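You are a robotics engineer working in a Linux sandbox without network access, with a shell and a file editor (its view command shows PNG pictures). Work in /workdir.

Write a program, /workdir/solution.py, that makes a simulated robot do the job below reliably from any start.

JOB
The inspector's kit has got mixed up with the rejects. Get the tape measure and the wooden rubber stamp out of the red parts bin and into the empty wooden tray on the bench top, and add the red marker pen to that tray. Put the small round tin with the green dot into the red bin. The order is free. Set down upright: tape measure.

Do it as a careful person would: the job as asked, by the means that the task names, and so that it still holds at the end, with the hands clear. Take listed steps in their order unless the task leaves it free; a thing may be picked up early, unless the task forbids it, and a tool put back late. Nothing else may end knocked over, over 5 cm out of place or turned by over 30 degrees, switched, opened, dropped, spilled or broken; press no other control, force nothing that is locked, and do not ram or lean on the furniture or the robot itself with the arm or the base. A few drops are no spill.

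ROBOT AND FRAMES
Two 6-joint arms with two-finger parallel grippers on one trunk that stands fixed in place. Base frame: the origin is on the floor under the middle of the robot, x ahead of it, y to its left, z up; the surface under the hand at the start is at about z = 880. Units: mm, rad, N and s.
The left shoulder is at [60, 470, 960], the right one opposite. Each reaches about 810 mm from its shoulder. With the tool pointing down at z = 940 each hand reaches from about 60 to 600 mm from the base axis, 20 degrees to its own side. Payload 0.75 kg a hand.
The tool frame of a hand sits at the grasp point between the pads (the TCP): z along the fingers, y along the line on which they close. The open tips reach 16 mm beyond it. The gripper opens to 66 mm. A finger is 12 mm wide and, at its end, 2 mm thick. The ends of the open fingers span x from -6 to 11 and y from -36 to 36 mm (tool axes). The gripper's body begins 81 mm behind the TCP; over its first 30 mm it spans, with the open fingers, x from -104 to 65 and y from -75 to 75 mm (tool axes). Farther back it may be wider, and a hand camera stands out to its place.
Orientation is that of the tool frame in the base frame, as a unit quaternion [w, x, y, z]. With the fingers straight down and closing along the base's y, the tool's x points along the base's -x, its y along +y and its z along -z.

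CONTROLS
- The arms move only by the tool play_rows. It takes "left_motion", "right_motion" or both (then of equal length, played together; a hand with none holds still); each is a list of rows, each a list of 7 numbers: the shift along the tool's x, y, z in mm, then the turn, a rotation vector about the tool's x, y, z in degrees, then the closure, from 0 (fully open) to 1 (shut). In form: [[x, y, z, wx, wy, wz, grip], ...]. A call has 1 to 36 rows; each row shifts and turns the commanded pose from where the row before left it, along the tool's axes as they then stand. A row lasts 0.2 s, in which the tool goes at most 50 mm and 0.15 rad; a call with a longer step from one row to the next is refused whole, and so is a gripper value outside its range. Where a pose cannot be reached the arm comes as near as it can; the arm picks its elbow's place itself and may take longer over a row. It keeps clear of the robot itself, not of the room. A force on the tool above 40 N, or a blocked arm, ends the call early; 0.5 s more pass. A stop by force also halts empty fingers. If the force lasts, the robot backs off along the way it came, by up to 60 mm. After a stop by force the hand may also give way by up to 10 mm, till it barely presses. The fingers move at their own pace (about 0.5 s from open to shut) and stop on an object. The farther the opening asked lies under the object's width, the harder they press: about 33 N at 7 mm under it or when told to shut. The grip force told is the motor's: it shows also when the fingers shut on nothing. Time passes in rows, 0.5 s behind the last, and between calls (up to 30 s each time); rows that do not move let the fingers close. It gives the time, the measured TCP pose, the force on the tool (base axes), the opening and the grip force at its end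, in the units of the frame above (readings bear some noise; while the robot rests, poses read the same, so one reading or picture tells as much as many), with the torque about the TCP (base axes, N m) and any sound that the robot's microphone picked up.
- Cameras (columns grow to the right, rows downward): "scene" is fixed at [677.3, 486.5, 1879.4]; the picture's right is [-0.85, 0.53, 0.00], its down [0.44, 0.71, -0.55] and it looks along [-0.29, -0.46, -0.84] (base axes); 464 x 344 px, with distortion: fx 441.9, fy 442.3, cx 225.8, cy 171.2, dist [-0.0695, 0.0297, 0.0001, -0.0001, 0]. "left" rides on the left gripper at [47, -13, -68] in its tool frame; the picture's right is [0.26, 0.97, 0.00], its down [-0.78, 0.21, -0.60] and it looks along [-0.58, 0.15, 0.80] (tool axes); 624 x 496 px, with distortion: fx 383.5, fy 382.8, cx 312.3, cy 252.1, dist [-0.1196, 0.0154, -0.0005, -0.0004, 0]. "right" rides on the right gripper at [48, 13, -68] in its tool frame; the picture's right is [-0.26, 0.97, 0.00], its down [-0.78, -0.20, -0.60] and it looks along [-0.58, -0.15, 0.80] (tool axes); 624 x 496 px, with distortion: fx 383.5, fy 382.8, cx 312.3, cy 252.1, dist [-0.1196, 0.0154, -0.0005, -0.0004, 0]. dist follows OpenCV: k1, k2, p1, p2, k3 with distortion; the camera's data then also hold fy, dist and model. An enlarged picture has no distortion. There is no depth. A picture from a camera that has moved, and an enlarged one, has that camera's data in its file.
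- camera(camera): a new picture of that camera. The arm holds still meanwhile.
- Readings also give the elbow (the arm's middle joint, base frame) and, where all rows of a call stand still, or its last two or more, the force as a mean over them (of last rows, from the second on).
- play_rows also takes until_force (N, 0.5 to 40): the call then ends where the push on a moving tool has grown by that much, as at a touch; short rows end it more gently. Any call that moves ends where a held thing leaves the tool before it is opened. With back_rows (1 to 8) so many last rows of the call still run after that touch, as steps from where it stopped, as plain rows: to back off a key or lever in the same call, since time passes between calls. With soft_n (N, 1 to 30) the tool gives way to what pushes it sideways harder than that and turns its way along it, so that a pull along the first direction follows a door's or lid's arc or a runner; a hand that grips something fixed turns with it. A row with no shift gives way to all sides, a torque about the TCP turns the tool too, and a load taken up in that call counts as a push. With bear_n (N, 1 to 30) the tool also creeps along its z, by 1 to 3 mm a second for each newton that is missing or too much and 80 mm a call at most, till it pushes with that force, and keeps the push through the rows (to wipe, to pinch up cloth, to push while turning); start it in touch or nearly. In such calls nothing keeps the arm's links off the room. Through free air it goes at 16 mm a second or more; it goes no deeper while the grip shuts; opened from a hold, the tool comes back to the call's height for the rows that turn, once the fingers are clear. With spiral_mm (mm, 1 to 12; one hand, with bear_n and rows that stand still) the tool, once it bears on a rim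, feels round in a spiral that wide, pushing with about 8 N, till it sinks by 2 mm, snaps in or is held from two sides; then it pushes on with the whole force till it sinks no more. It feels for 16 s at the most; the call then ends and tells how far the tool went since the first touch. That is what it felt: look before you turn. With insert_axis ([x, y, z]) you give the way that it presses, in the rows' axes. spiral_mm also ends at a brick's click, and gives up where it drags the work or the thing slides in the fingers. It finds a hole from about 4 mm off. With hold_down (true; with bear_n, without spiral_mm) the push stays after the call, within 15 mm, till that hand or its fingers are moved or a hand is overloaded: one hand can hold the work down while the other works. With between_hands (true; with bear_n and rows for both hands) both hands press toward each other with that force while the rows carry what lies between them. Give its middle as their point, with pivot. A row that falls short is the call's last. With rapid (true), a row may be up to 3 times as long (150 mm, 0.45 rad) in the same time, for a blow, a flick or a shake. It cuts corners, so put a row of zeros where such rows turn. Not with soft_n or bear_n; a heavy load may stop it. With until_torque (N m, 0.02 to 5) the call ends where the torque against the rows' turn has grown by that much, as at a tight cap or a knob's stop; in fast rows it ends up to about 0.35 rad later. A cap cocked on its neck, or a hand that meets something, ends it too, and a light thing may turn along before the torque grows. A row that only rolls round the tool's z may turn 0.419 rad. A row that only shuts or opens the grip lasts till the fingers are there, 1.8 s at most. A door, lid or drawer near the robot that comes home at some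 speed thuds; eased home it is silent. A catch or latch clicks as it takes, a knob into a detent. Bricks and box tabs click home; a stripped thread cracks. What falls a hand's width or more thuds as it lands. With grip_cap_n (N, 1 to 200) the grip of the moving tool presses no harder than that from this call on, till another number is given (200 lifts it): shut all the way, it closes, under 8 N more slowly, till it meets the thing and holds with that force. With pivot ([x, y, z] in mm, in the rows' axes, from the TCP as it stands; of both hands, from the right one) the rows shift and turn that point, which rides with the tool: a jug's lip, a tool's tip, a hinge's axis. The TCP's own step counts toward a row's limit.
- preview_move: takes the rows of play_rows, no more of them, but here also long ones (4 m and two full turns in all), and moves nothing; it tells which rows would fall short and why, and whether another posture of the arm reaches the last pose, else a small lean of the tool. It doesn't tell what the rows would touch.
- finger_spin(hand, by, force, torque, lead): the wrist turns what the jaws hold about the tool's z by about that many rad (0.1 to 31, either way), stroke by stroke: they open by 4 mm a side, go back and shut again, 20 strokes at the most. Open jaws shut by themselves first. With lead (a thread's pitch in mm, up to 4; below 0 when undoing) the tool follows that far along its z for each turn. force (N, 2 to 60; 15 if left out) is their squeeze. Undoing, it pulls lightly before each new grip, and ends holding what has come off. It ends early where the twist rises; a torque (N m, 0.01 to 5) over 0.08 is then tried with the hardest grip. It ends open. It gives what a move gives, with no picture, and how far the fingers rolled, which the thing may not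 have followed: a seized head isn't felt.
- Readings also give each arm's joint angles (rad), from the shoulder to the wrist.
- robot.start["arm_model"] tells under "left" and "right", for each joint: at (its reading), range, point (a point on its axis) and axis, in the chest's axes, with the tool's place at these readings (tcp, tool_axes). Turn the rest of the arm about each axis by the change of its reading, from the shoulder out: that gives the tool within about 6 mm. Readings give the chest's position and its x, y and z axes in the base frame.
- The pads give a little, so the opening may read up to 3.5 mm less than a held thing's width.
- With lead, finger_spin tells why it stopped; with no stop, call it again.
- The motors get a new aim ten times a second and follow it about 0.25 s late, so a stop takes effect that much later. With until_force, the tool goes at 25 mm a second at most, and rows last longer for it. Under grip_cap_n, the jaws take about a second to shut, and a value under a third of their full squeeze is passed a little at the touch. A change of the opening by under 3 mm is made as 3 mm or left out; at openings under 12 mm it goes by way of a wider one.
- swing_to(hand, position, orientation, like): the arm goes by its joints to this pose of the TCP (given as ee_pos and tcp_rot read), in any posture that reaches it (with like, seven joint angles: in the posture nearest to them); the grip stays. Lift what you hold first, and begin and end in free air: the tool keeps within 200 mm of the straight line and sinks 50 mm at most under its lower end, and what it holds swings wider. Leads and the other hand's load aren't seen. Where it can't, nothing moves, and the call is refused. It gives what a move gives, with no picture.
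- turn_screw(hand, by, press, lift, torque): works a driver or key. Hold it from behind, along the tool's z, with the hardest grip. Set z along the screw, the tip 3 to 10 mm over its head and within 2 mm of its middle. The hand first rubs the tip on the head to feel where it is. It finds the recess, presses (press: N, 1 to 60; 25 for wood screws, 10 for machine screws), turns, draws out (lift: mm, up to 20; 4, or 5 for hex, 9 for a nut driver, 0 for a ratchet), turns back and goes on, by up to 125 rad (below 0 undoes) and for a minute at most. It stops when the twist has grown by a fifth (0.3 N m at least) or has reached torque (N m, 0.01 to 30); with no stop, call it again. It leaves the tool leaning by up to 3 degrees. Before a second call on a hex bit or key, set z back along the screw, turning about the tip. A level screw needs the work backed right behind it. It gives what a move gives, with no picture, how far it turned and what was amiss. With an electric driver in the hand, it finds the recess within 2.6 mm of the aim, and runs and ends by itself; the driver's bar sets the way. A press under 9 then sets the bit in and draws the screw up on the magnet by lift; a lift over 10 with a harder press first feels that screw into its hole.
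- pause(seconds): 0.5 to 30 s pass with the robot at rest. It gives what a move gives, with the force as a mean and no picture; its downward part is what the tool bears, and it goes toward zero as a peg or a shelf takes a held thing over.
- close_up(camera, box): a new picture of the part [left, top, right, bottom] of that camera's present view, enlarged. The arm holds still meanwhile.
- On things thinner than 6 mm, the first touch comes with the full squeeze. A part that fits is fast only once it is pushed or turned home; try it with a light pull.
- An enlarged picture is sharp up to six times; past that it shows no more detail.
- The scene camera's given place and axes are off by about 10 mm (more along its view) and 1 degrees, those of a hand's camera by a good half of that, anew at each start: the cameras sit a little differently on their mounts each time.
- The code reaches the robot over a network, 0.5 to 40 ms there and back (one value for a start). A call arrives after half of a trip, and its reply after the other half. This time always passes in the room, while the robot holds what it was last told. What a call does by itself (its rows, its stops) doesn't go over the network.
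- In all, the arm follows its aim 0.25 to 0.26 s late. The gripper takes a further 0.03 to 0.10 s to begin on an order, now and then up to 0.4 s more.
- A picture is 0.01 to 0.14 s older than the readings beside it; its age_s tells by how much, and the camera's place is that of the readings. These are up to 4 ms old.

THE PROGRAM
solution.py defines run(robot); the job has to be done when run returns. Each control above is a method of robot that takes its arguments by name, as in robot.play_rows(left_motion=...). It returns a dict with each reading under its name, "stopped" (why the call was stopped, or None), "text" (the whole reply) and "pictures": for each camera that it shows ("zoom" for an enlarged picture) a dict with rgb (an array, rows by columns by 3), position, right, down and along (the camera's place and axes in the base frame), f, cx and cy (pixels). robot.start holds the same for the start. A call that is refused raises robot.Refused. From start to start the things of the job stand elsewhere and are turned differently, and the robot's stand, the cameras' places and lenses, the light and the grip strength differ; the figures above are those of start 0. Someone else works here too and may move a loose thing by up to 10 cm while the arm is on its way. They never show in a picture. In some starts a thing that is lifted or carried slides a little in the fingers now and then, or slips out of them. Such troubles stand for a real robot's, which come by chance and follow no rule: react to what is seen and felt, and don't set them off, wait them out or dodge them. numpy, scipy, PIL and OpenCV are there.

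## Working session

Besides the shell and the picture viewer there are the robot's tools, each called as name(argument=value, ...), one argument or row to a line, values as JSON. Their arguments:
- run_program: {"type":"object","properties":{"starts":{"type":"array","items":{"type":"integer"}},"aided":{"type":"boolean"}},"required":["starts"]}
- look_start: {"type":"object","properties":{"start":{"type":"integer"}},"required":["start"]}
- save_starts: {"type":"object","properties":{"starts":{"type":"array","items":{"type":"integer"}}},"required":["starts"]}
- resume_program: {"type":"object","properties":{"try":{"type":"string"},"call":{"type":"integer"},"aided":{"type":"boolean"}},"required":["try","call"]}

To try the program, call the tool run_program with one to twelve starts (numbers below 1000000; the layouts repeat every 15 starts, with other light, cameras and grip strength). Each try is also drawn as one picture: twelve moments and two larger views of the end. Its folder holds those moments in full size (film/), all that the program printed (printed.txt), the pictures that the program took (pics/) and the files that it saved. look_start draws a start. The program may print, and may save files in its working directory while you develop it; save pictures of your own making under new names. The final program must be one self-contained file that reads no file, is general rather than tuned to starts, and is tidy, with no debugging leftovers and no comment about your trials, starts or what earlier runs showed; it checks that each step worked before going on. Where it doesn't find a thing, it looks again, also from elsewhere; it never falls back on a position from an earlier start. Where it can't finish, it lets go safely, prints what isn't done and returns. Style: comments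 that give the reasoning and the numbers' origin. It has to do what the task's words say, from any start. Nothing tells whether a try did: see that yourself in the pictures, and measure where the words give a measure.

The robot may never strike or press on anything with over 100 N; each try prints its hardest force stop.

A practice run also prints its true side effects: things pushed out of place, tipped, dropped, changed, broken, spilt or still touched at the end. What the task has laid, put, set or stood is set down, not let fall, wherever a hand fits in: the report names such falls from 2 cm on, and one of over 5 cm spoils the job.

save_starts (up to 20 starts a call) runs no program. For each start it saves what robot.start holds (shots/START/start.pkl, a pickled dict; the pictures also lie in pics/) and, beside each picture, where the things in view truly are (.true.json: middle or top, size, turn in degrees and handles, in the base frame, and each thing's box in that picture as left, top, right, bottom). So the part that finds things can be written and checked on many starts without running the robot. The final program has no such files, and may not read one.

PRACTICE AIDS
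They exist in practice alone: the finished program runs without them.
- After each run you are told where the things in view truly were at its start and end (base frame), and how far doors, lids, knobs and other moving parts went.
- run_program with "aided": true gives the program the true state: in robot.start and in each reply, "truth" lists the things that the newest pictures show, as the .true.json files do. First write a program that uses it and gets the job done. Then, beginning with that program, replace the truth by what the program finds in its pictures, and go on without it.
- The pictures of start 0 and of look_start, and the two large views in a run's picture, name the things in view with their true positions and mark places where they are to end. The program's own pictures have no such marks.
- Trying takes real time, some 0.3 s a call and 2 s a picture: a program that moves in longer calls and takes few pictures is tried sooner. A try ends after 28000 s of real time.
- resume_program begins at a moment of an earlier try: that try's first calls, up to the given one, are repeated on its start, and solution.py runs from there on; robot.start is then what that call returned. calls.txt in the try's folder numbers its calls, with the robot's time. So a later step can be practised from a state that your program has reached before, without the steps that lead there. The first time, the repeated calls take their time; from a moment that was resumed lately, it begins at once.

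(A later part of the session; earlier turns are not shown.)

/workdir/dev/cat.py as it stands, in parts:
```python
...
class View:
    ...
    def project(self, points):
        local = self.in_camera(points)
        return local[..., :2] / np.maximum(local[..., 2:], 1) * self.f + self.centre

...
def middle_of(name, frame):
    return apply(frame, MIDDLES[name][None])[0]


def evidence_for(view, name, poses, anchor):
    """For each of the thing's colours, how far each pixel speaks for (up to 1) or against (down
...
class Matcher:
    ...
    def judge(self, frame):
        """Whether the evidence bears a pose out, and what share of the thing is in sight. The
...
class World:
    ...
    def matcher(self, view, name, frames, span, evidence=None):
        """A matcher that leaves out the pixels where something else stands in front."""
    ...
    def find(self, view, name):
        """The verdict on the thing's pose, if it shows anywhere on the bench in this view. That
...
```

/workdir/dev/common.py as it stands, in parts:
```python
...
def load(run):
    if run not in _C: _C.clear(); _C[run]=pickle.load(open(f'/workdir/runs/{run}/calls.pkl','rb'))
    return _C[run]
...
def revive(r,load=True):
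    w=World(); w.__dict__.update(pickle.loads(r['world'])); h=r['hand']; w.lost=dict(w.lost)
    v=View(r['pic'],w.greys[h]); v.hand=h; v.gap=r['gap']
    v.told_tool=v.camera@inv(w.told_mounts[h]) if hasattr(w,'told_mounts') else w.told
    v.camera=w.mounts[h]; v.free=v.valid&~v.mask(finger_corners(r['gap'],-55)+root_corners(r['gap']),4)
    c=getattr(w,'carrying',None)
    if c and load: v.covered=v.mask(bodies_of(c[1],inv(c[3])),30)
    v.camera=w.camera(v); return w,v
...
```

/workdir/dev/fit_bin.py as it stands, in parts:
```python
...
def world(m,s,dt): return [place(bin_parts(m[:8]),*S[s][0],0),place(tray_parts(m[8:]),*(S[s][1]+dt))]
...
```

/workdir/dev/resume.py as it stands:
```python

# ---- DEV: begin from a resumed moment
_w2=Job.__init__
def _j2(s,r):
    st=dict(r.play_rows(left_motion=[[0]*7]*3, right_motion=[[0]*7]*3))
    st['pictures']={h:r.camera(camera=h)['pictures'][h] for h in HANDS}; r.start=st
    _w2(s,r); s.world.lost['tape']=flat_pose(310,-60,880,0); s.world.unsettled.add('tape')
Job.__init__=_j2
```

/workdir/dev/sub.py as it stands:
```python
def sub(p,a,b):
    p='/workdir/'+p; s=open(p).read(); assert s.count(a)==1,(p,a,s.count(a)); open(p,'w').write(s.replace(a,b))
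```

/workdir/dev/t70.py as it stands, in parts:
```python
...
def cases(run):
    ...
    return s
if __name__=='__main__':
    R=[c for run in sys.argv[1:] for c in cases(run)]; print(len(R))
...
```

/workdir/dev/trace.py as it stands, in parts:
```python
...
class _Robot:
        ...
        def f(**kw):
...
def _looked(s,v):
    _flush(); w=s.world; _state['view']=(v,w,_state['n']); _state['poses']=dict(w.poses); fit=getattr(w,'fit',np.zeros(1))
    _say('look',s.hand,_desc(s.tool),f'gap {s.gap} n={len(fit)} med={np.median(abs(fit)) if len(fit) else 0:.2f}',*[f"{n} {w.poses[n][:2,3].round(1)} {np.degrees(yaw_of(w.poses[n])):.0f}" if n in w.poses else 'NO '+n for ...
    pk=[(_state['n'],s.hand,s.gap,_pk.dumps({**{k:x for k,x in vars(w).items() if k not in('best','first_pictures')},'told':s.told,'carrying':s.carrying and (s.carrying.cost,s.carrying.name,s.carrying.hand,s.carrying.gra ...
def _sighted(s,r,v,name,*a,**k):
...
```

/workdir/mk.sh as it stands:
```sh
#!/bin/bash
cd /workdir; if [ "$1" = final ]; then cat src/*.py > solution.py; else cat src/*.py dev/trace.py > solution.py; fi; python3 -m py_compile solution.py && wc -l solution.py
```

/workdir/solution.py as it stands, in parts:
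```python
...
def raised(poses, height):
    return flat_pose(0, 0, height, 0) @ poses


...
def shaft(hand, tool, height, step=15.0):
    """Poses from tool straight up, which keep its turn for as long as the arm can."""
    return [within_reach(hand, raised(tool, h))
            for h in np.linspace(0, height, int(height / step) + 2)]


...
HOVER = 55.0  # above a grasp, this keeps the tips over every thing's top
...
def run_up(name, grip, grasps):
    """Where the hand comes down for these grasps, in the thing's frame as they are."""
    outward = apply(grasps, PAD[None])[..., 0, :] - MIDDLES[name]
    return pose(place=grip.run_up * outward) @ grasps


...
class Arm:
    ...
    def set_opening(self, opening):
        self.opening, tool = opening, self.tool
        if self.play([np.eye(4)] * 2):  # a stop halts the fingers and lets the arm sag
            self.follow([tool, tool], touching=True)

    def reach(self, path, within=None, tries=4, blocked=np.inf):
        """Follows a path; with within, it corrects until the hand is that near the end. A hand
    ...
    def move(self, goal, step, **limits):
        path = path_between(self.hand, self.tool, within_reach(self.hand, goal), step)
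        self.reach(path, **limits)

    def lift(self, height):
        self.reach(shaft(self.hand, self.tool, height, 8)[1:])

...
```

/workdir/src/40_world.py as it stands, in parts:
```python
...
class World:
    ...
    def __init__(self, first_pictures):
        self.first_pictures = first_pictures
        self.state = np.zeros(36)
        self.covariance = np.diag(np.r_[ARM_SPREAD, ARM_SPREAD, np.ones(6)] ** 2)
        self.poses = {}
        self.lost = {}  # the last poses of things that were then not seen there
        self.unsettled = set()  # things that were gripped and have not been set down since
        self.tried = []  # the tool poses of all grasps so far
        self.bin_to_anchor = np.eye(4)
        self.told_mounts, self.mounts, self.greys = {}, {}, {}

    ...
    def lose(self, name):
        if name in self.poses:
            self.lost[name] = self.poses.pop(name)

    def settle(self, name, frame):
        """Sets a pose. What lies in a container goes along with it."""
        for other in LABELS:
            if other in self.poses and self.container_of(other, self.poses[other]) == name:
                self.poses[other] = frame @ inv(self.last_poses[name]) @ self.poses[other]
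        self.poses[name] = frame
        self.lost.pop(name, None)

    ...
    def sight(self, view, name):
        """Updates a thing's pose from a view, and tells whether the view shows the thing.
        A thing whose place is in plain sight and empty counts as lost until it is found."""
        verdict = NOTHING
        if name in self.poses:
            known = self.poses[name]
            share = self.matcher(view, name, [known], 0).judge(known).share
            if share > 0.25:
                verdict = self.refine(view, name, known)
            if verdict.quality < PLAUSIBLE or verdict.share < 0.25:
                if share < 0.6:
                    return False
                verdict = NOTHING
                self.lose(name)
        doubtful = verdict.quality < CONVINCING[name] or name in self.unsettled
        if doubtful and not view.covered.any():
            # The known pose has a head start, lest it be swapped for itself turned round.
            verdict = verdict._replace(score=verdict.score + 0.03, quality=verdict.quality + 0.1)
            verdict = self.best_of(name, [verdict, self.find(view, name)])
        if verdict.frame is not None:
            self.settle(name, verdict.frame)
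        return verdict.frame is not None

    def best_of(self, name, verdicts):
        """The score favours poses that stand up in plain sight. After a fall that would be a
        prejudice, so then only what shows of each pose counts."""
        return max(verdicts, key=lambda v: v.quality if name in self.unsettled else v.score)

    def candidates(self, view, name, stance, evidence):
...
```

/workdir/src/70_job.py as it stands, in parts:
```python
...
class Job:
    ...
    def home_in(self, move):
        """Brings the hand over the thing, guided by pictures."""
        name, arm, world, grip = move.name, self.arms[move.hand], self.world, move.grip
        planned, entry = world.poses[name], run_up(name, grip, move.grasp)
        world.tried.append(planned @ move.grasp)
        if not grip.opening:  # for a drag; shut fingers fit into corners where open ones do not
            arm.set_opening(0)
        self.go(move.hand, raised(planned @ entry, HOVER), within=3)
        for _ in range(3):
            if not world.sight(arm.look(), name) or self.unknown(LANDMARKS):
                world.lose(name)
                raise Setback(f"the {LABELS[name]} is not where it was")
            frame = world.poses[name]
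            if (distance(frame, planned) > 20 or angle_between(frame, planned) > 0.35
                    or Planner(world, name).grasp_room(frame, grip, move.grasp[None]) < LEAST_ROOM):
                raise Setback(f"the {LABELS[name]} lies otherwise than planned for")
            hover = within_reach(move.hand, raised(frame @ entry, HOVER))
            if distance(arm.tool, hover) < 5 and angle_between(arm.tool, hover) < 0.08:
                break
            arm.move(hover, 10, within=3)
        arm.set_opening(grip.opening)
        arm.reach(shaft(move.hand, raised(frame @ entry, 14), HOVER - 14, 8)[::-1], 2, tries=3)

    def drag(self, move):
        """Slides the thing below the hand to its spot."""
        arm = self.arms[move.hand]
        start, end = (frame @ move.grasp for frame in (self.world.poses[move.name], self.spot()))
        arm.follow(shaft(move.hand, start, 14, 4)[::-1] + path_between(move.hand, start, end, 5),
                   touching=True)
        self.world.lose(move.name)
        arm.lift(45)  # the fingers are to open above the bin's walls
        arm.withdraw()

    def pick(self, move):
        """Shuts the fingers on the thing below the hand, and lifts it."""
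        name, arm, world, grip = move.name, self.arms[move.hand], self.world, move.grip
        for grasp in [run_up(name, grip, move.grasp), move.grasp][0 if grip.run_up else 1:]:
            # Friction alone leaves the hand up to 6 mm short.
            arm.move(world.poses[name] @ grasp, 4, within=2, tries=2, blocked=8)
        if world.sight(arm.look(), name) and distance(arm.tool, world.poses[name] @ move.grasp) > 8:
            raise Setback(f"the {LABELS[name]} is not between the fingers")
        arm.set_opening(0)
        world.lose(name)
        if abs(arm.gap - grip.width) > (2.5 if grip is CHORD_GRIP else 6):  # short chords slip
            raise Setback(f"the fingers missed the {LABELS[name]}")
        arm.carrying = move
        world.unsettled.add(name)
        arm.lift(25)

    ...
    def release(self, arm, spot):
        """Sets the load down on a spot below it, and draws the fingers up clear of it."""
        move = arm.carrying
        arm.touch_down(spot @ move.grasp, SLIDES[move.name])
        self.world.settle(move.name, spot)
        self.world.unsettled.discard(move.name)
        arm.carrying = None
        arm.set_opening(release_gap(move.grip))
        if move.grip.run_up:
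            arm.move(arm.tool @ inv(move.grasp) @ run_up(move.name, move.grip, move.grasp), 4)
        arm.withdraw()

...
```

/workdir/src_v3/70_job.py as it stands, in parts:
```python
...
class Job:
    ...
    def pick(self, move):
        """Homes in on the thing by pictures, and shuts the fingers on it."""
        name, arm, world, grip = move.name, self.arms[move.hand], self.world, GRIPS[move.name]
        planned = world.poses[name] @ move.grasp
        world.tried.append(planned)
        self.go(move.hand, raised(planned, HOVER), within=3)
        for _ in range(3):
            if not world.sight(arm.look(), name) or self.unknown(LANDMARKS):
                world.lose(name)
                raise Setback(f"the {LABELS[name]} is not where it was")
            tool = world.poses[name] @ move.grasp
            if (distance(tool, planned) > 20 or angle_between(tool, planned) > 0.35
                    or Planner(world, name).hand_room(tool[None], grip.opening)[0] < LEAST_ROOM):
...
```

View /workdir/viz/m.jpg

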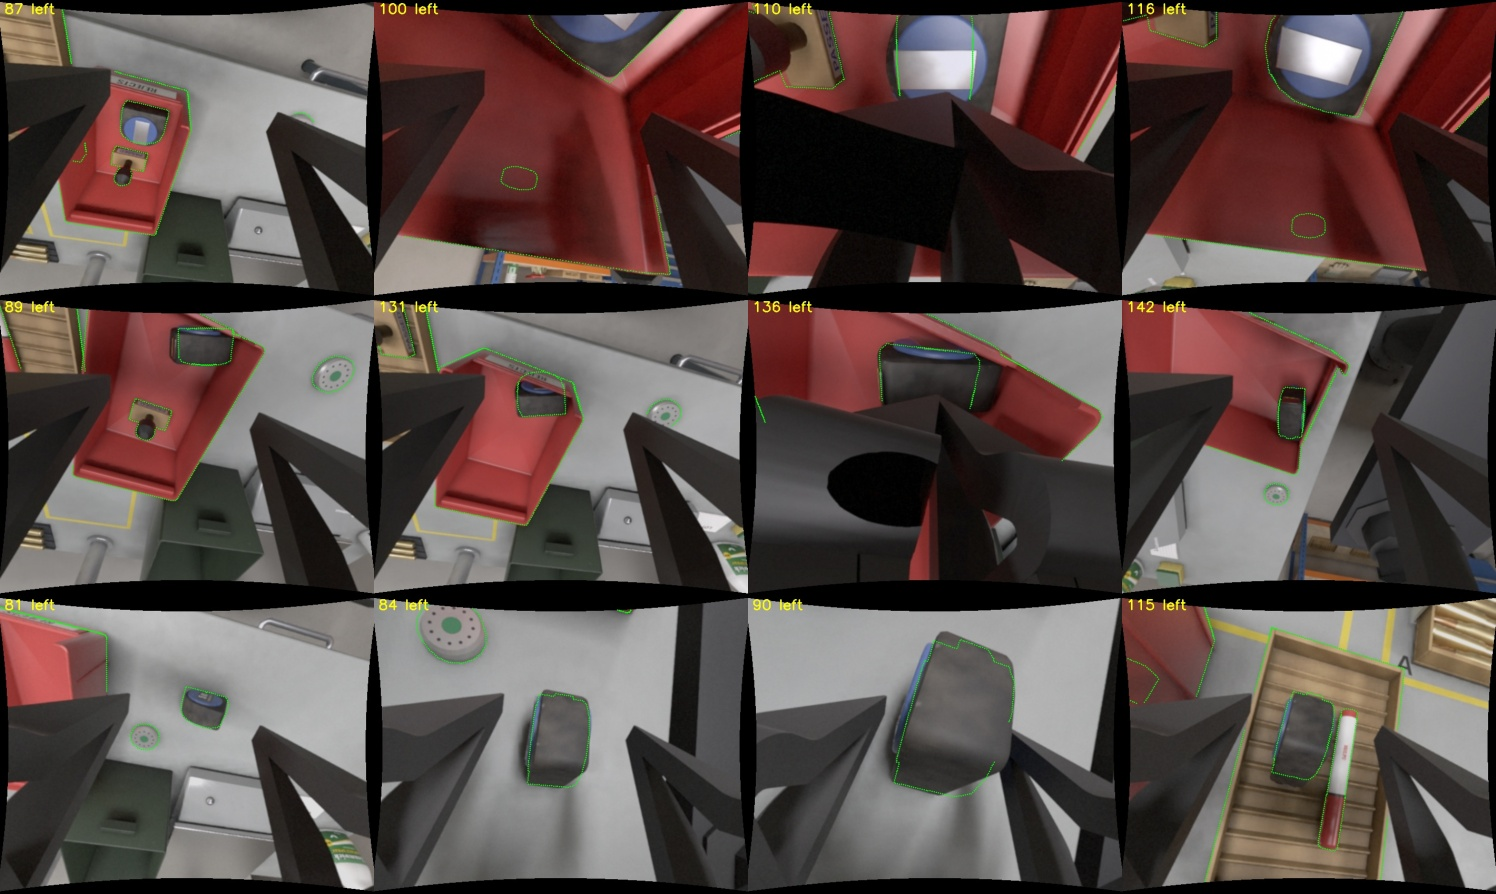

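```bash
cd /workdir; sed -n 41,58p src/20_models.py; sed -n '1,/^class Matcher/p' src/35_find.py | head -62; sed -n '/def maps/,/return {/p' src/30_view.py | head -40
```

```text
FLOORS = {"bin": 4.0, "tray": 9.0}  # what things stand on, above the bench
INSIDE = {"bin": (110.0, 69.0), "tray": (118.0, 68.0)}  # half length and width at the floor
TAPE_SIDE = np.vstack([circle(33.5) + [0, 33.5], [(-35, 0), (35, 0), (35, 24), (-35, 24)]])
SHAPES = {
    "bin": bin_shape(),
    "tray": tray_shape(),
    "tape": [Solid(slab(TAPE_SIDE, (-16, 16)), "case"),
             Solid(slab(circle(25) + [0, 33.5], (-17.5, -16)), "face"),
             Solid(slab(circle(25) + [0, 33.5], (16, 17.5)), "face"),
             Solid(slab([(16, 64), (18, 66), (29, 56), (27, 54)], (-6, 6)), "face")],
    "stamp": [Solid(lathe((13.3, 52), (13.3, 69), (5, 78)), "knob"),
              Solid(lathe((6, 22), (6, 52)), "knob"),
              Solid(box((-31, 31), (-15, 15), (0, 22)), "block")],
    "pen": [Solid(rod(9, 20.5, 67.5), "cap"), Solid(rod(8.5, -61, 20.5), "barrel"),
            Solid(rod(8, -67.5, -61), "cap")],
    "tin": [Solid(lathe((7.7, 13.8), (7.7, 14)), "dot"),
            Solid(lathe((26, 0), (26, 14)), "metal")],
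}
# ----------------------------------------------------------------------------- finding things

Verdict = namedtuple("Verdict", "score frame quality share")
NOTHING = Verdict(-np.inf, None, 0, 0)
# Qualities (up to 3): empty places stay under the first, look-alikes under the second.
PLAUSIBLE = 0.5
CONVINCING = {"bin": 1.0, "tray": 0.8, "tape": 1.15, "stamp": 0.8, "pen": 1.0, "tin": 0.7}
# The turns to search, where not all are: a parts bin has its open front toward the worker.
YAWS = {"bin": range(-60, 61, 30), "tray": range(0, 180, 30), "tin": [0]}


def bodies_of(name, frame):
    return [apply(frame, solid.corners) for solid in SHAPES[name]]


def middle_of(name, frame):
    return apply(frame, MIDDLES[name][None])[0]


def evidence_for(view, name, poses, anchor):
    """For each of the thing's colours, how far each pixel speaks for (up to 1) or against (down
    to -1) such a part being there. What the known ground shows anyway says nothing for it."""
    m = view.maps
    if name in LANDMARKS:
        colour = SHAPES[name][0].colour
        return {colour: 2 * m[colour] - 1, "label": 0 * m[colour]}
    others = {other: view.mask(bodies_of(other, frame), 2)
              for other, frame in poses.items() if other != name}
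    nowhere = np.zeros_like(view.valid)
    in_bin, in_tray = others.pop("bin", nowhere), others.pop("tray", nowhere)
    contained = in_bin | in_tray
    bench = view.mask([apply(anchor, box((BENCH_FRONT, 150), (-800, 500), [0]))])
    bench &= ~view.mask([apply(anchor, EQUIPMENT[0].corners)])
    taken = np.any([~(contained | bench), *others.values()], axis=0)
    plain, blue = m["plain"], m["blue"]
    dark = m["dark"] * (1 - 0.4 * np.maximum(m["red"], m["wood"]))  # not just ground in shadow
    foreign = np.where(contained, 2 * plain - 1, plain - 1)  # grey says nothing on the bench
    glossy = np.minimum(1.3 * dark, 1)  # under the lamp, the black case looks mid-grey
    case = 2 * np.max([glossy, blue, plain * contained], axis=0) - 1
    evidence = {
        "case": case - blue / 2,
        "face": case / 2 + blue,
        "knob": 2 * np.maximum(dark, 0.7 * plain * contained) - 1 - 2 * blue,
        "block": np.minimum(2 * np.maximum(m["wood"], plain * in_bin) - 1, ~in_tray | in_bin),
        "cap": np.minimum(2 * m["red"] - 1, ~in_bin),
        "barrel": foreign + (1 - 2 * dark) * plain / 4,
        "dot": 2 * m["green"] - 1,
        "metal": foreign + m["warm"] * plain * ~contained - m["green"],
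    }
    return {solid.colour: np.clip(evidence[solid.colour], -1, ~taken) for solid in SHAPES[name]}


def blobs(view, evidence, part, count=3):
    """Pixels where a patch of the part's size stands out, best first. They are looked for on a
    plan of the bench in 3 mm cells, where that size is the same everywhere."""
    x, y = np.meshgrid(np.arange(150, 600, 3.0), np.arange(-620, 620, 3.0))
    points = np.stack([x, y, np.full(x.shape, BENCH_Z + part.corners[:, 2].mean())], -1)
    pixels = view.project(points)
    plan = view.sample(np.maximum(evidence, 0) * view.free, pixels)
    size = np.sort(np.ptp(part.corners, axis=0))[1] / 3
    contrast = cv2.GaussianBlur(plan, (0, 0), size / 4) - cv2.GaussianBlur(plan, (0, 0), size)
    peaks = (contrast > 0.1) & (contrast == cv2.dilate(contrast, np.ones((int(size) + 9,) * 2)))
```

```bash
cd /workdir/dev; cat > t71.py <<'E'
from common import *
import cat, sys
from multiprocessing import Pool
from t70 import cases
def job(run):
    R=cases(run); out=[]; past=[]
    for r in R:
        w,v=revive(r); t=r['t']; w.unsettled={'tape'}; w.poses.pop('tape',None); w.lost['tape']=np.eye(4)
        px=v.project(np.array([t['centre']],float))[0]
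        if not(20<px[0]<600 and 20<px[1]<470): continue
        if past and (np.linalg.norm(np.subtract(t['centre'],past[-1][2]['centre']))>6): past=[]
        seen=[]; w.best_of=lambda name,vs:(seen.extend(vs),max(vs,key=lambda x:x.quality))[1]
        w.find(v,'tape'); c=[]
        for vd in seen[1:]:
            if vd.quality<0.8: continue
            old=[w.matcher(pv,'tape',[vd.frame],0).judge(vd.frame) for _,pv,_ in past[-3:]]
            c.append((vd.frame,vd.quality,vd.share,[(o.quality,o.share) for o in old]))
        out.append((run,r['n'],t,c)); past.append((w,v,t))
    pickle.dump(out,open(f'/workdir/dev/mv_{run}.pkl','wb')); return run,len(out)
if __name__=='__main__':
    with Pool(2) as p:
        for s in p.imap_unordered(job,sys.argv[1:]): print(s,flush=True)
E
nohup python3 t71.py 045_start230 037_start244 040_start300 034_start227 044_start300 045_start247 045_start242 045_start246 042_start244 041_start300 > /tmp/t71.log 2>&1 &
sleep 570; cat /tmp/t71.log
```

```text
('045_start230', 20)
('037_start244', 28)
('034_start227', 12)
('040_start300', 16)
('045_start247', 3)
('045_start242', 3)
('044_start300', 12)
('045_start246', 3)
```

```bash
cd /workdir/dev; sleep 100; cat /tmp/t71.log | tail -2; cat > t72.py <<'E'
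from common import *
D=[x for f in sorted(glob.glob('mv_*.pkl')) for x in pickle.load(open(f,'rb'))]
def ok(f,t):
    tilt=np.degrees(np.arccos(f[2,2].clip(-1,1))); return abs(tilt-t['tilt'])<20 and np.linalg.norm(middle_of('tape',f)-t['centre'])<14
def rule(K,weight):
    def key(c):
        q=[(c[1],c[2])]+[(a,b*weight) for a,b in c[3][-K:]][:K]
        return sum(a*b for a,b in q)/sum(b for a,b in q)
    return key
def worst(K): return lambda c:min([c[1]]+[a for a,b in c[3][-K:] if b>0.4])
for name,key in [('single',lambda c:c[1])]+[(f'mean{K} w{w}',rule(K,w)) for K in(1,2,3) for w in(.5,1)]+[('worst3',worst(3))]:
    bad=[]; n=0
    for run,k,t,C in D:
        C=[c for c in C if c[1]>1.15]
        if not C: continue
        n+=1; b=max(C,key=key)
        if not ok(b[0],t): bad.append(f"{run[:3]}{run[-3:]}:{k}"+('' if any(ok(c[0],t) for c in C) else '*'))
    print(name,n,len(bad),' '.join(bad))
E
python3 t72.py
```

```text
('045_start246', 3)
('042_start244', 8)
single 99 17 037244:133 037244:140* 037244:168 040300:97 040300:101 040300:103 044300:90 045230:78* 045230:87 045230:90* 045230:103 045230:110 045230:120 045230:127* 045230:133* 045230:141 045230:160
mean1 w0.5 99 12 037244:133 037244:140* 037244:168 040300:97 045230:78* 045230:87 045230:90* 045230:120 045230:127* 045230:133* 045230:141 045230:160
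mean1 w1 99 11 037244:133 037244:140* 037244:168 040300:97 045230:78* 045230:87 045230:90* 045230:120 045230:127* 045230:133* 045230:160
mean2 w0.5 99 12 037244:133 037244:140* 037244:168 040300:97 045230:78* 045230:87 045230:90* 045230:120 045230:127* 045230:133* 045230:141 045230:160
mean2 w1 99 11 037244:133 037244:140* 037244:168 040300:97 045230:78* 045230:87 045230:90* 045230:120 045230:127* 045230:133* 045230:160
mean3 w0.5 99 11 037244:133 037244:140* 037244:168 040300:97 045230:78* 045230:87 045230:90* 045230:127* 045230:133* 045230:141 045230:160
mean3 w1 99 11 037244:133 037244:140* 037244:168 040300:97 045230:78* 045230:87 045230:90* 045230:127* 045230:133* 045230:141 045230:160
worst3 99 13 034227:22 034227:31 034227:35 037244:133 037244:140* 037244:168 040300:97 045230:78* 045230:87 045230:90* 045230:127* 045230:133* 045230:160
```

```bash
cd /workdir/dev; cat > t73.py <<'E'
from common import *
from t70 import cases
from multiprocessing import Pool
VAR=[(0.5,0.5),(1,0.5),(1.5,0.5),(2,0.5),(1,0.25),(1.5,0.25),(1.5,0)]
def ok(f,t):
    tilt=np.degrees(np.arccos(f[2,2].clip(-1,1))); return abs(tilt-t['tilt'])<20 and np.linalg.norm(middle_of('tape',f)-t['centre'])<14
def job(f):
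    D=pickle.load(open(f,'rb')); R={r['n']:r for r in cases(D[0][0])}; out=[]
    for run,n,t,C in D:
        if not C: continue
        w,v=revive(R[n]); w.poses.pop('tape',None); ev=evidence_for(v,'tape',w.poses,w.anchor); b=v.maps['blue']; case=ev['case']+b/2; top=np.where(ev['face']<=0,0,1)
        q=[[w.matcher(v,'tape',[c[0]],0,{'case':np.clip(case-k*b,-1,top),'face':np.clip(case*j+b,-1,top)}).judge(c[0]).quality for c in C] for k,j in VAR]
        out.append((run,n,[ok(c[0],t) for c in C],np.array(q),t['tilt']))
    return out
if __name__=='__main__':
    with Pool(2) as p: O=[x for o in p.map(job,sorted(glob.glob('mv_*.pkl'))) for x in o]
    for i,var in enumerate(VAR):
        m=[(q[i][np.array(g)].max()-q[i][~np.array(g)].max(initial=0),q[i][np.array(g)].max(),f'{run[:3]}{run[-3:]}:{n}',tilt) for run,n,g,q,tilt in O if any(g)]
        M=np.array([x[:2] for x in m]); print(var,len(m),'bad',(M[:,0]<0).sum(),'margin pct',np.percentile(M[:,0],(0,5,25,50)),'q',np.percentile(M[:,1],(0,5,50)),'upright q',np.percentile([x[1] for x in m if x[3]<20],(0,50)),' '.join(x[2] for x in m if x[0]<0))
E
time python3 t73.py
```

```text
(0.5, 0.5) 111 bad 9 margin pct [-0.27 -0.1   0.22  0.41] q [1.05 1.32 1.94] upright q [1.71 2.44] 037244:133 037244:168 040300:101 044300:90 045230:87 045230:110 045230:120 045230:141 045230:160
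(1, 0.5) 111 bad 7 margin pct [-0.33 -0.04  0.26  0.49] q [0.97 1.23 1.88] upright q [1.67 2.39] 037244:168 040300:101 044300:90 045230:87 045230:110 045230:120 045230:141
(1.5, 0.5) 111 bad 5 margin pct [-0.35  0.04  0.31  0.59] q [0.89 1.13 1.81] upright q [1.63 2.34] 037244:168 040300:101 045230:110 045230:120 045230:141
(2, 0.5) 111 bad 4 margin pct [-0.39  0.11  0.35  0.62] q [0.82 1.06 1.76] upright q [1.58 2.28] 037244:168 045230:110 045230:120 045230:141
(1, 0.25) 111 bad 6 margin pct [-0.51 -0.    0.29  0.55] q [1.08 1.26 1.81] upright q [1.66 2.39] 037244:168 040300:101 045230:87 045230:110 045230:120 045230:141
(1.5, 0.25) 111 bad 4 margin pct [-0.51  0.08  0.34  0.64] q [1.01 1.19 1.74] upright q [1.62 2.33] 037244:168 045230:110 045230:120 045230:141
(1.5, 0) 111 bad 4 margin pct [-0.69  0.09  0.38  0.67] q [0.95 1.09 1.66] upright q [1.61 2.31] 037244:168 045230:110 045230:120 045230:141
real	4m39.957s
user	8m53.181s
sys	0m1.084s
```

```bash
cd /workdir; cp -r src src_v9; PYTHONPATH=dev python3 - <<'E'
from sub import sub
f='src/40_world.py'
sub(f,'''        self.unsettled = set()  # things that were gripped and have not been set down since
''','''        self.unsettled = {}  # things gripped and not set down since, with views of how they lie
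''')
sub(f,'''            self.lost[name] = self.poses.pop(name)
''','''            self.lost[name] = self.poses.pop(name)
        self.unsettled.get(name, []).clear()
''')
sub(f,'''            self.settle(name, verdict.frame)
        return verdict.frame is not None
''','''            self.settle(name, verdict.frame)
            self.unsettled.get(name, []).append(view)
        return verdict.frame is not None
''')
sub(f,'''        prejudice, so then only what shows of each pose counts."""
        return max(verdicts, key=lambda v: v.quality if name in self.unsettled else v.score)
''','''        prejudice, so then only what shows of each pose counts. A lying thing can pass for a
        standing one from one side, so the last three views are heard as well."""
        def merit(verdict):
            if name not in self.unsettled or verdict.frame is None:
                return verdict.score
            heard = [verdict] + [self.matcher(view, name, [verdict.frame], 0).judge(verdict.frame)
                                 for view in self.unsettled[name][-3:]]
            return np.average([v.quality for v in heard], weights=[v.share for v in heard])

        return max(verdicts, key=merit)
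''')
f='src/70_job.py'
sub(f,'world.unsettled.add(name)','world.unsettled[name] = []')
sub(f,'self.world.unsettled.discard(move.name)','del self.world.unsettled[move.name]')
sub('dev/resume.py',"s.world.unsettled.add('tape')","s.world.unsettled['tape']=[]")
sub('dev/trace.py',"if k not in('best','first_pictures')},","if k not in('best','first_pictures')},'unsettled':{k:[] for k in w.unsettled},")
E
grep -n "unsettled" src/*.py | cut -c1-140; awk 'length>100{print FILENAME": "FNR}' src/*.py; ./mk.sh && cat dev/resume.py >> solution.py
```

```text
src/40_world.py:29:        self.unsettled = {}  # things gripped and not set down since, with views of how they lie
src/40_world.py:52:        self.unsettled.get(name, []).clear()
src/40_world.py:266:        doubtful = verdict.quality < CONVINCING[name] or name in self.unsettled
src/40_world.py:273:            self.unsettled.get(name, []).append(view)
src/40_world.py:281:            if name not in self.unsettled or verdict.frame is None:
src/40_world.py:284:                                 for view in self.unsettled[name][-3:]]
src/70_job.py:125:        world.unsettled[name] = []
src/70_job.py:173:        del self.world.unsettled[move.name]
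src/70_job.py:194:                and (name in self.world.unsettled or not self.is_home(name))]
1887 solution.py
```

resume_program(
  try="045_start230",
  call=74,
  aided=true,
)

```text
start 230: the program ran to its end; ended at 837 s after 209 calls; force stops 0; side effects: tape measure tipped; tape measure was dropped, not set down; picture: runs/046_start230/film.png
truly, at the start (base frame, mm): tape measure middle [430.0, 120.0, 917.0], turned -90.0 degrees; wooden tray top [418.0, -54.0, 884.0], turned 95.0 degrees; rubber stamp middle [515.0, 120.0, 923.0], turned -90.0 degrees; marker pen middle [497.0, -292.0, 889.0], turned -57.0 degrees; green-dot desiccant tin middle [374.0, 389.0, 887.0], turned -42.0 degrees; reject bin top [470.0, 120.0, 884.0], turned -90.0 degrees; reject bin middle [470.0, 120.0, 942.0], turned -90.0 degrees; empty wooden tray middle [418.0, -54.0, 893.0], turned 95.0 degrees; brass cartridge middle [642.0, -510.0, 893.0], turned 3.0 degrees; right bench drawer middle [449.0, -400.0, 752.0], slid to 0.0 (shut 0.0, open 360.0)
truly, at the end (base frame, mm): tape measure middle [431.0, 132.0, 900.0], turned 88.0 degrees; wooden tray top [419.0, -53.0, 884.0], turned 95.0 degrees; rubber stamp middle [349.0, -33.0, 928.0], turned -149.0 degrees; marker pen middle [430.0, -75.0, 898.0], turned 6.0 degrees; green-dot desiccant tin middle [501.0, 91.0, 891.0], turned -27.0 degrees; reject bin top [469.0, 118.0, 884.0], turned -91.0 degrees; bench scale tare button middle [611.0, 420.0, 944.0], slid to -0.0 (shut 0.0, open 2.0); brass cartridge middle [642.0, -510.0, 893.0], turned 3.0 degrees; reject bin middle [469.0, 118.0, 942.0], turned -91.0 degrees; right bench drawer middle [449.0, -400.0, 752.0], slid to 0.0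 (shut 0.0, open 360.0); left bench drawer middle [449.0, 500.0, 752.0], slid to 0.0 (shut 0.0, open 360.0); brass cartridge middle [664.0, -510.0, 893.0], turned 3.0 degrees; brass cartridge middle [642.0, -250.0, 897.0], turned 3.0 degrees
truly, parts that move: right bench drawer slides from 0 (shut) to 360 (open) mm: 0 at the start, 0 to 0 on the way, 0 at the end; bench scale tare button slides from 0 (shut) to 2 (open) mm: -0 at the start, -0 to -0 on the way, -0 at the end; left bench drawer slides from 0 (shut) to 360 (open) mm: 0 at the start, 0 to 0 on the way, 0 at the end
the tape measure lies otherwise than planned for
the tape measure lies otherwise than planned for
the tape measure is not where it was
the tape measure lies otherwise than planned for
the tape measure lies otherwise than planned for
the tape measure lies otherwise than planned for
the tape measure lies otherwise than planned for
the tape measure lies otherwise than planned for
the tape measure is not where it was
the tape measure is not between the fingers
the tape measure is not where it was
the tape measure lies otherwise than planned for
the tape measure is not where it was
the tape measure is not between the fingers
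the tape measure is not where it was
the tape measure lies otherwise than planned for
the tape measure is not where it was
Not done: the tape measure was not seen in its place in the tray.
```

```bash
cd /workdir; grep "===\|SETBACK\|TRUTH tape\|sight tape\|missing tape\|look " runs/046_start230/trace.txt | grep -v held | sed 's/ gap .*//; s/SETBACK home_in the tape measure/SB/; s/ side.*//' | cut -c1-95 | sed -n 6,75p
```

```text
[18] look left [ 386.8  138.4 1137.5] yaw0 lean1
[18]    sight tape [390.  154.9 901.5] 89 tilt 90 q1.86 s1.00 FOUND q2.40
[18] === PICK tape left cost 52 z33 spot [398.5 131.2 901.5]
[22] look left [389.7 156.6 980.3] yaw90 lean5
[22]    sight tape [391.3 155.7 901.5] 77 tilt 90 q2.25 s0.58 FOUND q2.27
[24] look left [392.3 159.5 977.9] yaw78 lean5
[24]    sight tape [391.4 155.9 901.5] 76 tilt 90 q2.29 s0.46 FOUND q1.65
[24] SB lies otherwise than planned for
[27] === PICK tape left cost 23 z34 spot [394.9 146.  901.5]
[31] look left [391.8 159.  981.2] yaw105 lean10
[31]    sight tape [391.4 155.8 901.5] 78 tilt 90 q1.91 s0.48 FOUND q1.62
[33] === DRAG
[34]    TRUTH tape [427.0, 132.0, 900.0] 88.0 90 884.0
[40] look left [ 277.5  180.9 1135.7] yaw0 lean0
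[40]    sight tape [412.3 138.  917.5] 88 tilt 0 q2.03 s1.00 FOUND q2.03
[40] === PICK tape left cost 25 z39 spot [348.2 -23.5 889. ]
[43] look left [413.7 132.  986.9] yaw-93 lean-15
[43]    sight tape [428.4 137.2 901.5] -92 tilt 90 q1.76 s1.00 FOUND q2.20
[43] SB lies otherwise than planned for
[43] === PICK tape left cost 19 z29 spot [459.4 302.6 897.5]
[47] look left [420.4 165.6 968.5] yaw105 lean20
[47] SB is not where it was
[50] look left [ 316.9  156.5 1137.4] yaw-0 lean0
[50]    sight tape [413.5 136.9 917.5] -91 tilt 0 q1.93 s1.00 FOUND q1.93
[50] === PICK tape left cost 31 z35 spot [350.4 -32.7 889. ]
[53] look left [415.4 139.1 987. ] yaw89 lean10
[53]    sight tape [422.2 140.5 917.5] -106 tilt 0 q1.66 s0.76 FOUND q1.70
[55] look left [423.  140.8 984.4] yaw74 lean10
[55]    sight tape [428.  137.1 901.5] -11 tilt 90 q1.15 s0.77 FOUND q1.35
[55] SB lies otherwise than planned for
[55] === PICK tape left cost 35 z47 spot [430.3 302.  897.5]
[59] look left [423.2 111.  967.3] yaw-101 lean-0
[59]    sight tape [424.  133.5 901.5] -10 tilt 90 q1.33 s0.45 FOUND q1.42
[59] SB lies otherwise than planned for
[59] === PICK tape left cost 31 z34 spot [435.8 154.5 901.5]
[63] look left [424.2 136.9 981.4] yaw90 lean-0
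[63]    sight tape [428.9 137.  901.5] 89 tilt 90 q1.58 s0.73 FOUND q1.97
[63] SB lies otherwise than planned for
[66] === PICK tape left cost 36 z33 spot [401.4 125.6 901.5]
[70] look left [431.2 141.6 980.7] yaw75 lean0
[70]    sight tape [422.5 137.1 917.5] -59 tilt 0 q1.76 s0.73 FOUND q1.75
[70] SB lies otherwise than planned for
[73] === PICK tape left cost 26 z39 spot [349.8 -25.2 889. ]
[76] look left [424.7 130.5 988.1] yaw-59 lean-15
[76]    sight tape [422.6 138.6 917.5] -65 tilt 0 q1.65 s1.00 FOUND q1.89
[78] look left [426.5 132.3 989.7] yaw-65 lean-15
[78]    sight tape [428.7 135.5 901.5] 89 tilt 90 q1.67 s1.00 FOUND q1.87
[78] SB lies otherwise than planned for
[78] === PICK tape left cost 50 z29 spot [460.8 302.5 897.5]
[83] look left [420.6 164.  967.6] yaw106 lean20
[83] SB is not where it was
[86] look left [ 316.   154.9 1136.4] yaw-0 lean0
[86]    sight tape [413.8 136.5 917.5] -92 tilt 0 q1.96 s1.00 FOUND q1.96
[86] === PICK tape left cost 42 z39 spot [349.7 -25.1 889. ]
[89] look left [413.8 127.7 987.7] yaw-92 lean-15
[89]    sight tape [413.7 136.6 917.5] -91 tilt 0 q1.65 s1.00 FOUND q1.90
[93] look left [414.5 131.4 932.6] yaw-91 lean-15
[93]    sight tape [428.2 134.3 901.5] -93 tilt 90 q1.68 s0.86 FOUND q1.90
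[93] SETBACK pick the tape measure is not between the fingers
[94]    TRUTH tape [431.0, 132.0, 900.0] 88.0 90 884.0
[96] === PICK tape left cost 62 z29 spot [460.5 302.  897.5]
[100] look left [421.2 163.2 970.1] yaw104 lean20
[100] SB is not where it was
[103] look left [ 316.   154.1 1139.3] yaw-0 lean1
[103]    sight tape [418.  136.  917.5] -92 tilt 0 q1.59 s1.00 FOUND q1.93
[103] === PICK tape left cost 48 z39 spot [349.7 -25.2 889. ]
[106] look left [418.2 128.6 987.6] yaw-93 lean-10
[106]    sight tape [432.3 134.6 901.5] -95 tilt 90 q1.51 s0.99 FOUND q1.80
[106] SB lies otherwise than planned for
[106] === PICK tape left cost 50 z29 spot [460.6 302.1 897.5]
```

```bash
cd /workdir; PYTHONPATH=dev python3 - <<'E'
from sub import sub
f='src/40_world.py'
sub(f,'''        self.unsettled = {}  # things gripped and not set down since, with views of how they lie
''','''        self.unsettled = {}  # things handled and not set down since, with views of how they lie
''')
sub(f,'''        self.unsettled.get(name, []).clear()
''','''
    def disturb(self, name):
        """Forgets how a thing lies, as the fingers have been at it."""
        self.lose(name)
        self.unsettled[name] = []
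''')
f='src/70_job.py'
sub(f,'''        world.unsettled[name] = []
''','')
sub(f,'''        arm.set_opening(0)
        world.lose(name)
''','''        arm.set_opening(0)
        world.disturb(name)
''')
sub(f,'''        self.world.lose(move.name)
        arm.lift(45)''','''        self.world.disturb(move.name)
        arm.lift(45)''')
sub(f,'''        planned, entry = world.poses[name], run_up(name, grip, move.grasp)
''','''        planned = world.poses[name]
''')
sub(f,'raised(planned @ entry, HOVER)','raised(planned @ move.grasp, HOVER)')
sub(f,'raised(frame @ entry, HOVER))','raised(frame @ move.grasp, HOVER))')
sub(f,'''        arm.reach(shaft(move.hand, raised(frame @ entry, 14), HOVER - 14, 8)[::-1], 2, tries=3)
''','''        entry = frame @ run_up(name, grip, move.grasp)
        arm.reach(shaft(move.hand, raised(entry, 14), HOVER - 14, 8)[::-1], 2, tries=3)
''')
E
awk 'length>100{print FILENAME": "FNR}' src/*.py; ./mk.sh && cat dev/resume.py >> solution.py
```

```text
1891 solution.py
```

resume_program(
  try="045_start230",
  call=74,
  aided=true,
)

```text
start 230: the program ran to its end; ended at 767 s after 240 calls; force stops 0; side effects: none; picture: runs/047_start230/film.png
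truly, at the start (base frame, mm): tape measure middle [430.0, 120.0, 917.0], turned -90.0 degrees; wooden tray top [418.0, -54.0, 884.0], turned 95.0 degrees; rubber stamp middle [515.0, 120.0, 923.0], turned -90.0 degrees; marker pen middle [497.0, -292.0, 889.0], turned -57.0 degrees; green-dot desiccant tin middle [374.0, 389.0, 887.0], turned -42.0 degrees; reject bin top [470.0, 120.0, 884.0], turned -90.0 degrees; reject bin middle [470.0, 120.0, 942.0], turned -90.0 degrees; empty wooden tray middle [418.0, -54.0, 893.0], turned 95.0 degrees; brass cartridge middle [642.0, -510.0, 893.0], turned 3.0 degrees; right bench drawer middle [449.0, -400.0, 752.0], slid to 0.0 (shut 0.0, open 360.0)
truly, at the end (base frame, mm): tape measure middle [349.0, -32.0, 922.0], turned 5.0 degrees; wooden tray top [419.0, -53.0, 884.0], turned 95.0 degrees; rubber stamp middle [449.0, -27.0, 928.0], turned -129.0 degrees; marker pen middle [430.0, -75.0, 898.0], turned 6.0 degrees; green-dot desiccant tin middle [453.0, 133.0, 891.0], turned -13.0 degrees; reject bin top [469.0, 117.0, 884.0], turned -91.0 degrees; bench scale tare button middle [611.0, 420.0, 944.0], slid to -0.0 (shut 0.0, open 2.0); brass cartridge middle [642.0, -510.0, 893.0], turned 3.0 degrees; reject bin middle [469.0, 117.0, 942.0], turned -91.0 degrees; right bench drawer middle [449.0, -400.0, 752.0], slid to 0.0 (shut 0.0, open 360.0); left bench drawer middle [449.0, 500.0, 752.0], slid to 0.0 (shut 0.0, open 360.0); brass cartridge middle [664.0, -510.0, 893.0], turned 3.0 degrees; brass cartridge middle [642.0, -250.0, 897.0], turned 3.0 degrees
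truly, parts that move: right bench drawer slides from 0 (shut) to 360 (open) mm: 0 at the start, 0 to 0 on the way, 0 at the end; bench scale tare button slides from 0 (shut) to 2 (open) mm: -0 at the start, -0 to -0 on the way, -0 at the end; left bench drawer slides from 0 (shut) to 360 (open) mm: 0 at the start, 0 to 0 on the way, 0 at the end
the tape measure lies otherwise than planned for
the tape measure is not between the fingers
the tape measure is not where it was
the tape measure lies otherwise than planned for
the tape measure lies otherwise than planned for
the tape measure lies otherwise than planned for
```

```bash
cd /workdir && ls && cat mk.sh && ./mk.sh final && wc -l solution.py && grep -nE 'trace|truth|debug|pickle|open\(' solution.py; python3 -m py_compile solution.py && echo compiled; diff <(cat solution_038.py) solution.py | head -400
```

```text
__pycache__
dev
ds
mk.sh
pics
runs
shots
solution.py
solution_019.py
solution_038.py
src
src_v1
src_v2
src_v3
src_v4
src_v5
src_v6
src_v7
src_v8
src_v9
start0
viz
#!/bin/bash
cd /workdir; if [ "$1" = final ]; then cat src/*.py > solution.py; else cat src/*.py dev/trace.py > solution.py; fi; python3 -m py_compile solution.py && wc -l solution.py
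1813 solution.py
1813 solution.py
compiled
199c199
< FALLEN = {"tape": [about(0, np.pi / 2), about(0, -np.pi / 2)],
---
> FALLEN = {"tape": [*about(0, np.radians([90, -90, 55, -55]))],  # flat; leaning on something
726a727,730
> def is_leaning(frame):
>     return 0.1 < frame[2, 2] < 0.9
> 
> 
736c740
<         self.unsettled = set()  # things that were gripped and have not been set down since
---
>         self.unsettled = {}  # things handled and not set down since, with views of how they lie
759a764,768
>     def disturb(self, name):
>         """Forgets how a thing lies, as the fingers have been at it."""
>         self.lose(name)
>         self.unsettled[name] = []
> 
784c793
<         and a dark gap between walls, as no tall thing stands across a wall."""
---
>         a lean on nothing, and a dark gap between walls, as no tall thing stands across a wall."""
789a799,802
>         if is_leaning(frame):
>             return abs(min(solid.gap(apply(inv(self.poses[other]) @ frame, SHELLS[name])).min()
>                            for other in set(self.poses) - {name}
>                            for solid in SHAPES[other][other in LANDMARKS:])) < 6
974a988
>             self.unsettled.get(name, []).append(view)
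979,980c993,1002
<         prejudice, so then only what shows of each pose counts."""
<         return max(verdicts, key=lambda v: v.quality if name in self.unsettled else v.score)
---
>         prejudice, so then only what shows of each pose counts. A lying thing can pass for a
>         standing one from one side, so the last three views are heard as well."""
>         def merit(verdict):
>             if name not in self.unsettled or verdict.frame is None:
>                 return verdict.score
>             heard = [verdict] + [self.matcher(view, name, [verdict.frame], 0).judge(verdict.frame)
>                                  for view in self.unsettled[name][-3:]]
>             return np.average([v.quality for v in heard], weights=[v.share for v in heard])
> 
>         return max(verdicts, key=merit)
1040,1044c1062,1066
< # On its side the tape measure is wider than the hand opens. It is taken across a chord 17 mm
< # from its middle, at the top or at either end, where the rim slants by 21 degrees at the most.
< CHORD_GRIP = Grip(62.5, FULL_GAP, np.concatenate([
<     pose(about(1, angle), MIDDLES["tape"]) @ flat_pose(0, 0, 17, LENGTHWISE + np.pi / 2)
<     for angle in np.radians([0, 107, -107])]), np.zeros(6), 0.6)
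---
> # On its side the tape measure is wider than the hand opens. It is taken at the top or at either
> # end, across the longest chord that fits (65 mm), as its rim slants least there: about 15 degrees.
> CHORD_GRIP = Grip(65.0, FULL_GAP, np.concatenate([
>     pose(about(1, angle), MIDDLES["tape"]) @ flat_pose(0, 0, out, LENGTHWISE + np.pi / 2)
>     for angle, out in zip(np.radians([0, 107, -107]), (13.5, 17, 17))]), np.zeros(6), 0.75)
1185a1208,1213
>     def brink(self, spots, least):
>         """The cost of leaving the thing this near to the bench's edge, over which it may topple."""
>         local = apply(inv(self.world.anchor) @ spots, CORNERS[self.name])
>         margin = local[..., 0].min(1) - BENCH_FRONT
>         return np.where(margin > least, (np.maximum(60 - margin, 0) / 16) ** 2, np.inf)
> 
1190,1192c1218
<         local = flat_pose(x, y, 0, yaw) @ stance_for(self.name, frame)
<         margin = apply(local, CORNERS[self.name])[..., 0].min(1) - BENCH_FRONT
<         spots = self.world.anchor @ local
---
>         spots = self.world.anchor @ flat_pose(x, y, 0, yaw) @ stance_for(self.name, frame)
1194c1220,1221
<         free = (margin > 15) & (far < (660 if len(hands) > 1 else 450))
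---
>         cost = np.maximum(far - 560, 0) / 20 + self.brink(spots, 15)
>         free = (cost < np.inf) & (far < (660 if len(hands) > 1 else 450))
1196d1222
<         cost = np.maximum(far - 560, 0) / 20 + (np.maximum(60 - margin, 0) / 16) ** 2
1282c1308
<         costs = 3 * crowding(np.max(rooms, axis=0)) + np.hypot(x, y) / 20
---
>         costs = 3 * crowding(np.max(rooms, axis=0)) + self.brink(spots, 0) + np.hypot(x, y) / 20
1283a1310
>         costs[np.hypot(x, y) < 11 * is_leaning(frame)] = np.inf  # it only sinks flat if it slides
1330,1332c1357,1359
<     """The next move for a tape measure that lies on its side, if there is one. It is stood up on
<     the bench by a hand that takes it at a lean and rolls half round. From close quarters it is
<     first taken out as it lies, and before that slid off the walls if the fingers need room."""
---
>     """The next move for a tape measure that has toppled, if there is one. It is stood up on the
>     bench by a hand that takes it at a lean and rolls half round. From close quarters it is first
>     taken out and laid down, and before that slid off the walls if the fingers need room."""
1337a1365
>     cost += 10 * RELAY_COST * is_leaning(frame)  # it would slide away from under the fingers
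1602c1630
<         planned, entry = world.poses[name], run_up(name, grip, move.grasp)
---
>         planned = world.poses[name]
1606c1634
<         self.go(move.hand, raised(planned @ entry, HOVER), within=3)
---
>         self.go(move.hand, raised(planned @ move.grasp, HOVER), within=3)
1615c1643
<             hover = within_reach(move.hand, raised(frame @ entry, HOVER))
---
>             hover = within_reach(move.hand, raised(frame @ move.grasp, HOVER))
1620c1648,1649
<         arm.reach(shaft(move.hand, raised(frame @ entry, 14), HOVER - 14, 8)[::-1], 2, tries=3)
---
>         entry = frame @ run_up(name, grip, move.grasp)
>         arm.reach(shaft(move.hand, raised(entry, 14), HOVER - 14, 8)[::-1], 2, tries=3)
1628c1657
<         self.world.lose(move.name)
---
>         self.world.disturb(move.name)
1641,1642c1670,1671
<         world.lose(name)
<         if abs(arm.gap - grip.width) > 6:
---
>         world.disturb(name)
>         if abs(arm.gap - grip.width) > (2.5 if grip is CHORD_GRIP else 6):  # short chords slip
1645d1673
<         world.unsettled.add(name)
1693c1721
<         self.world.unsettled.discard(move.name)
---
>         del self.world.unsettled[move.name]
```

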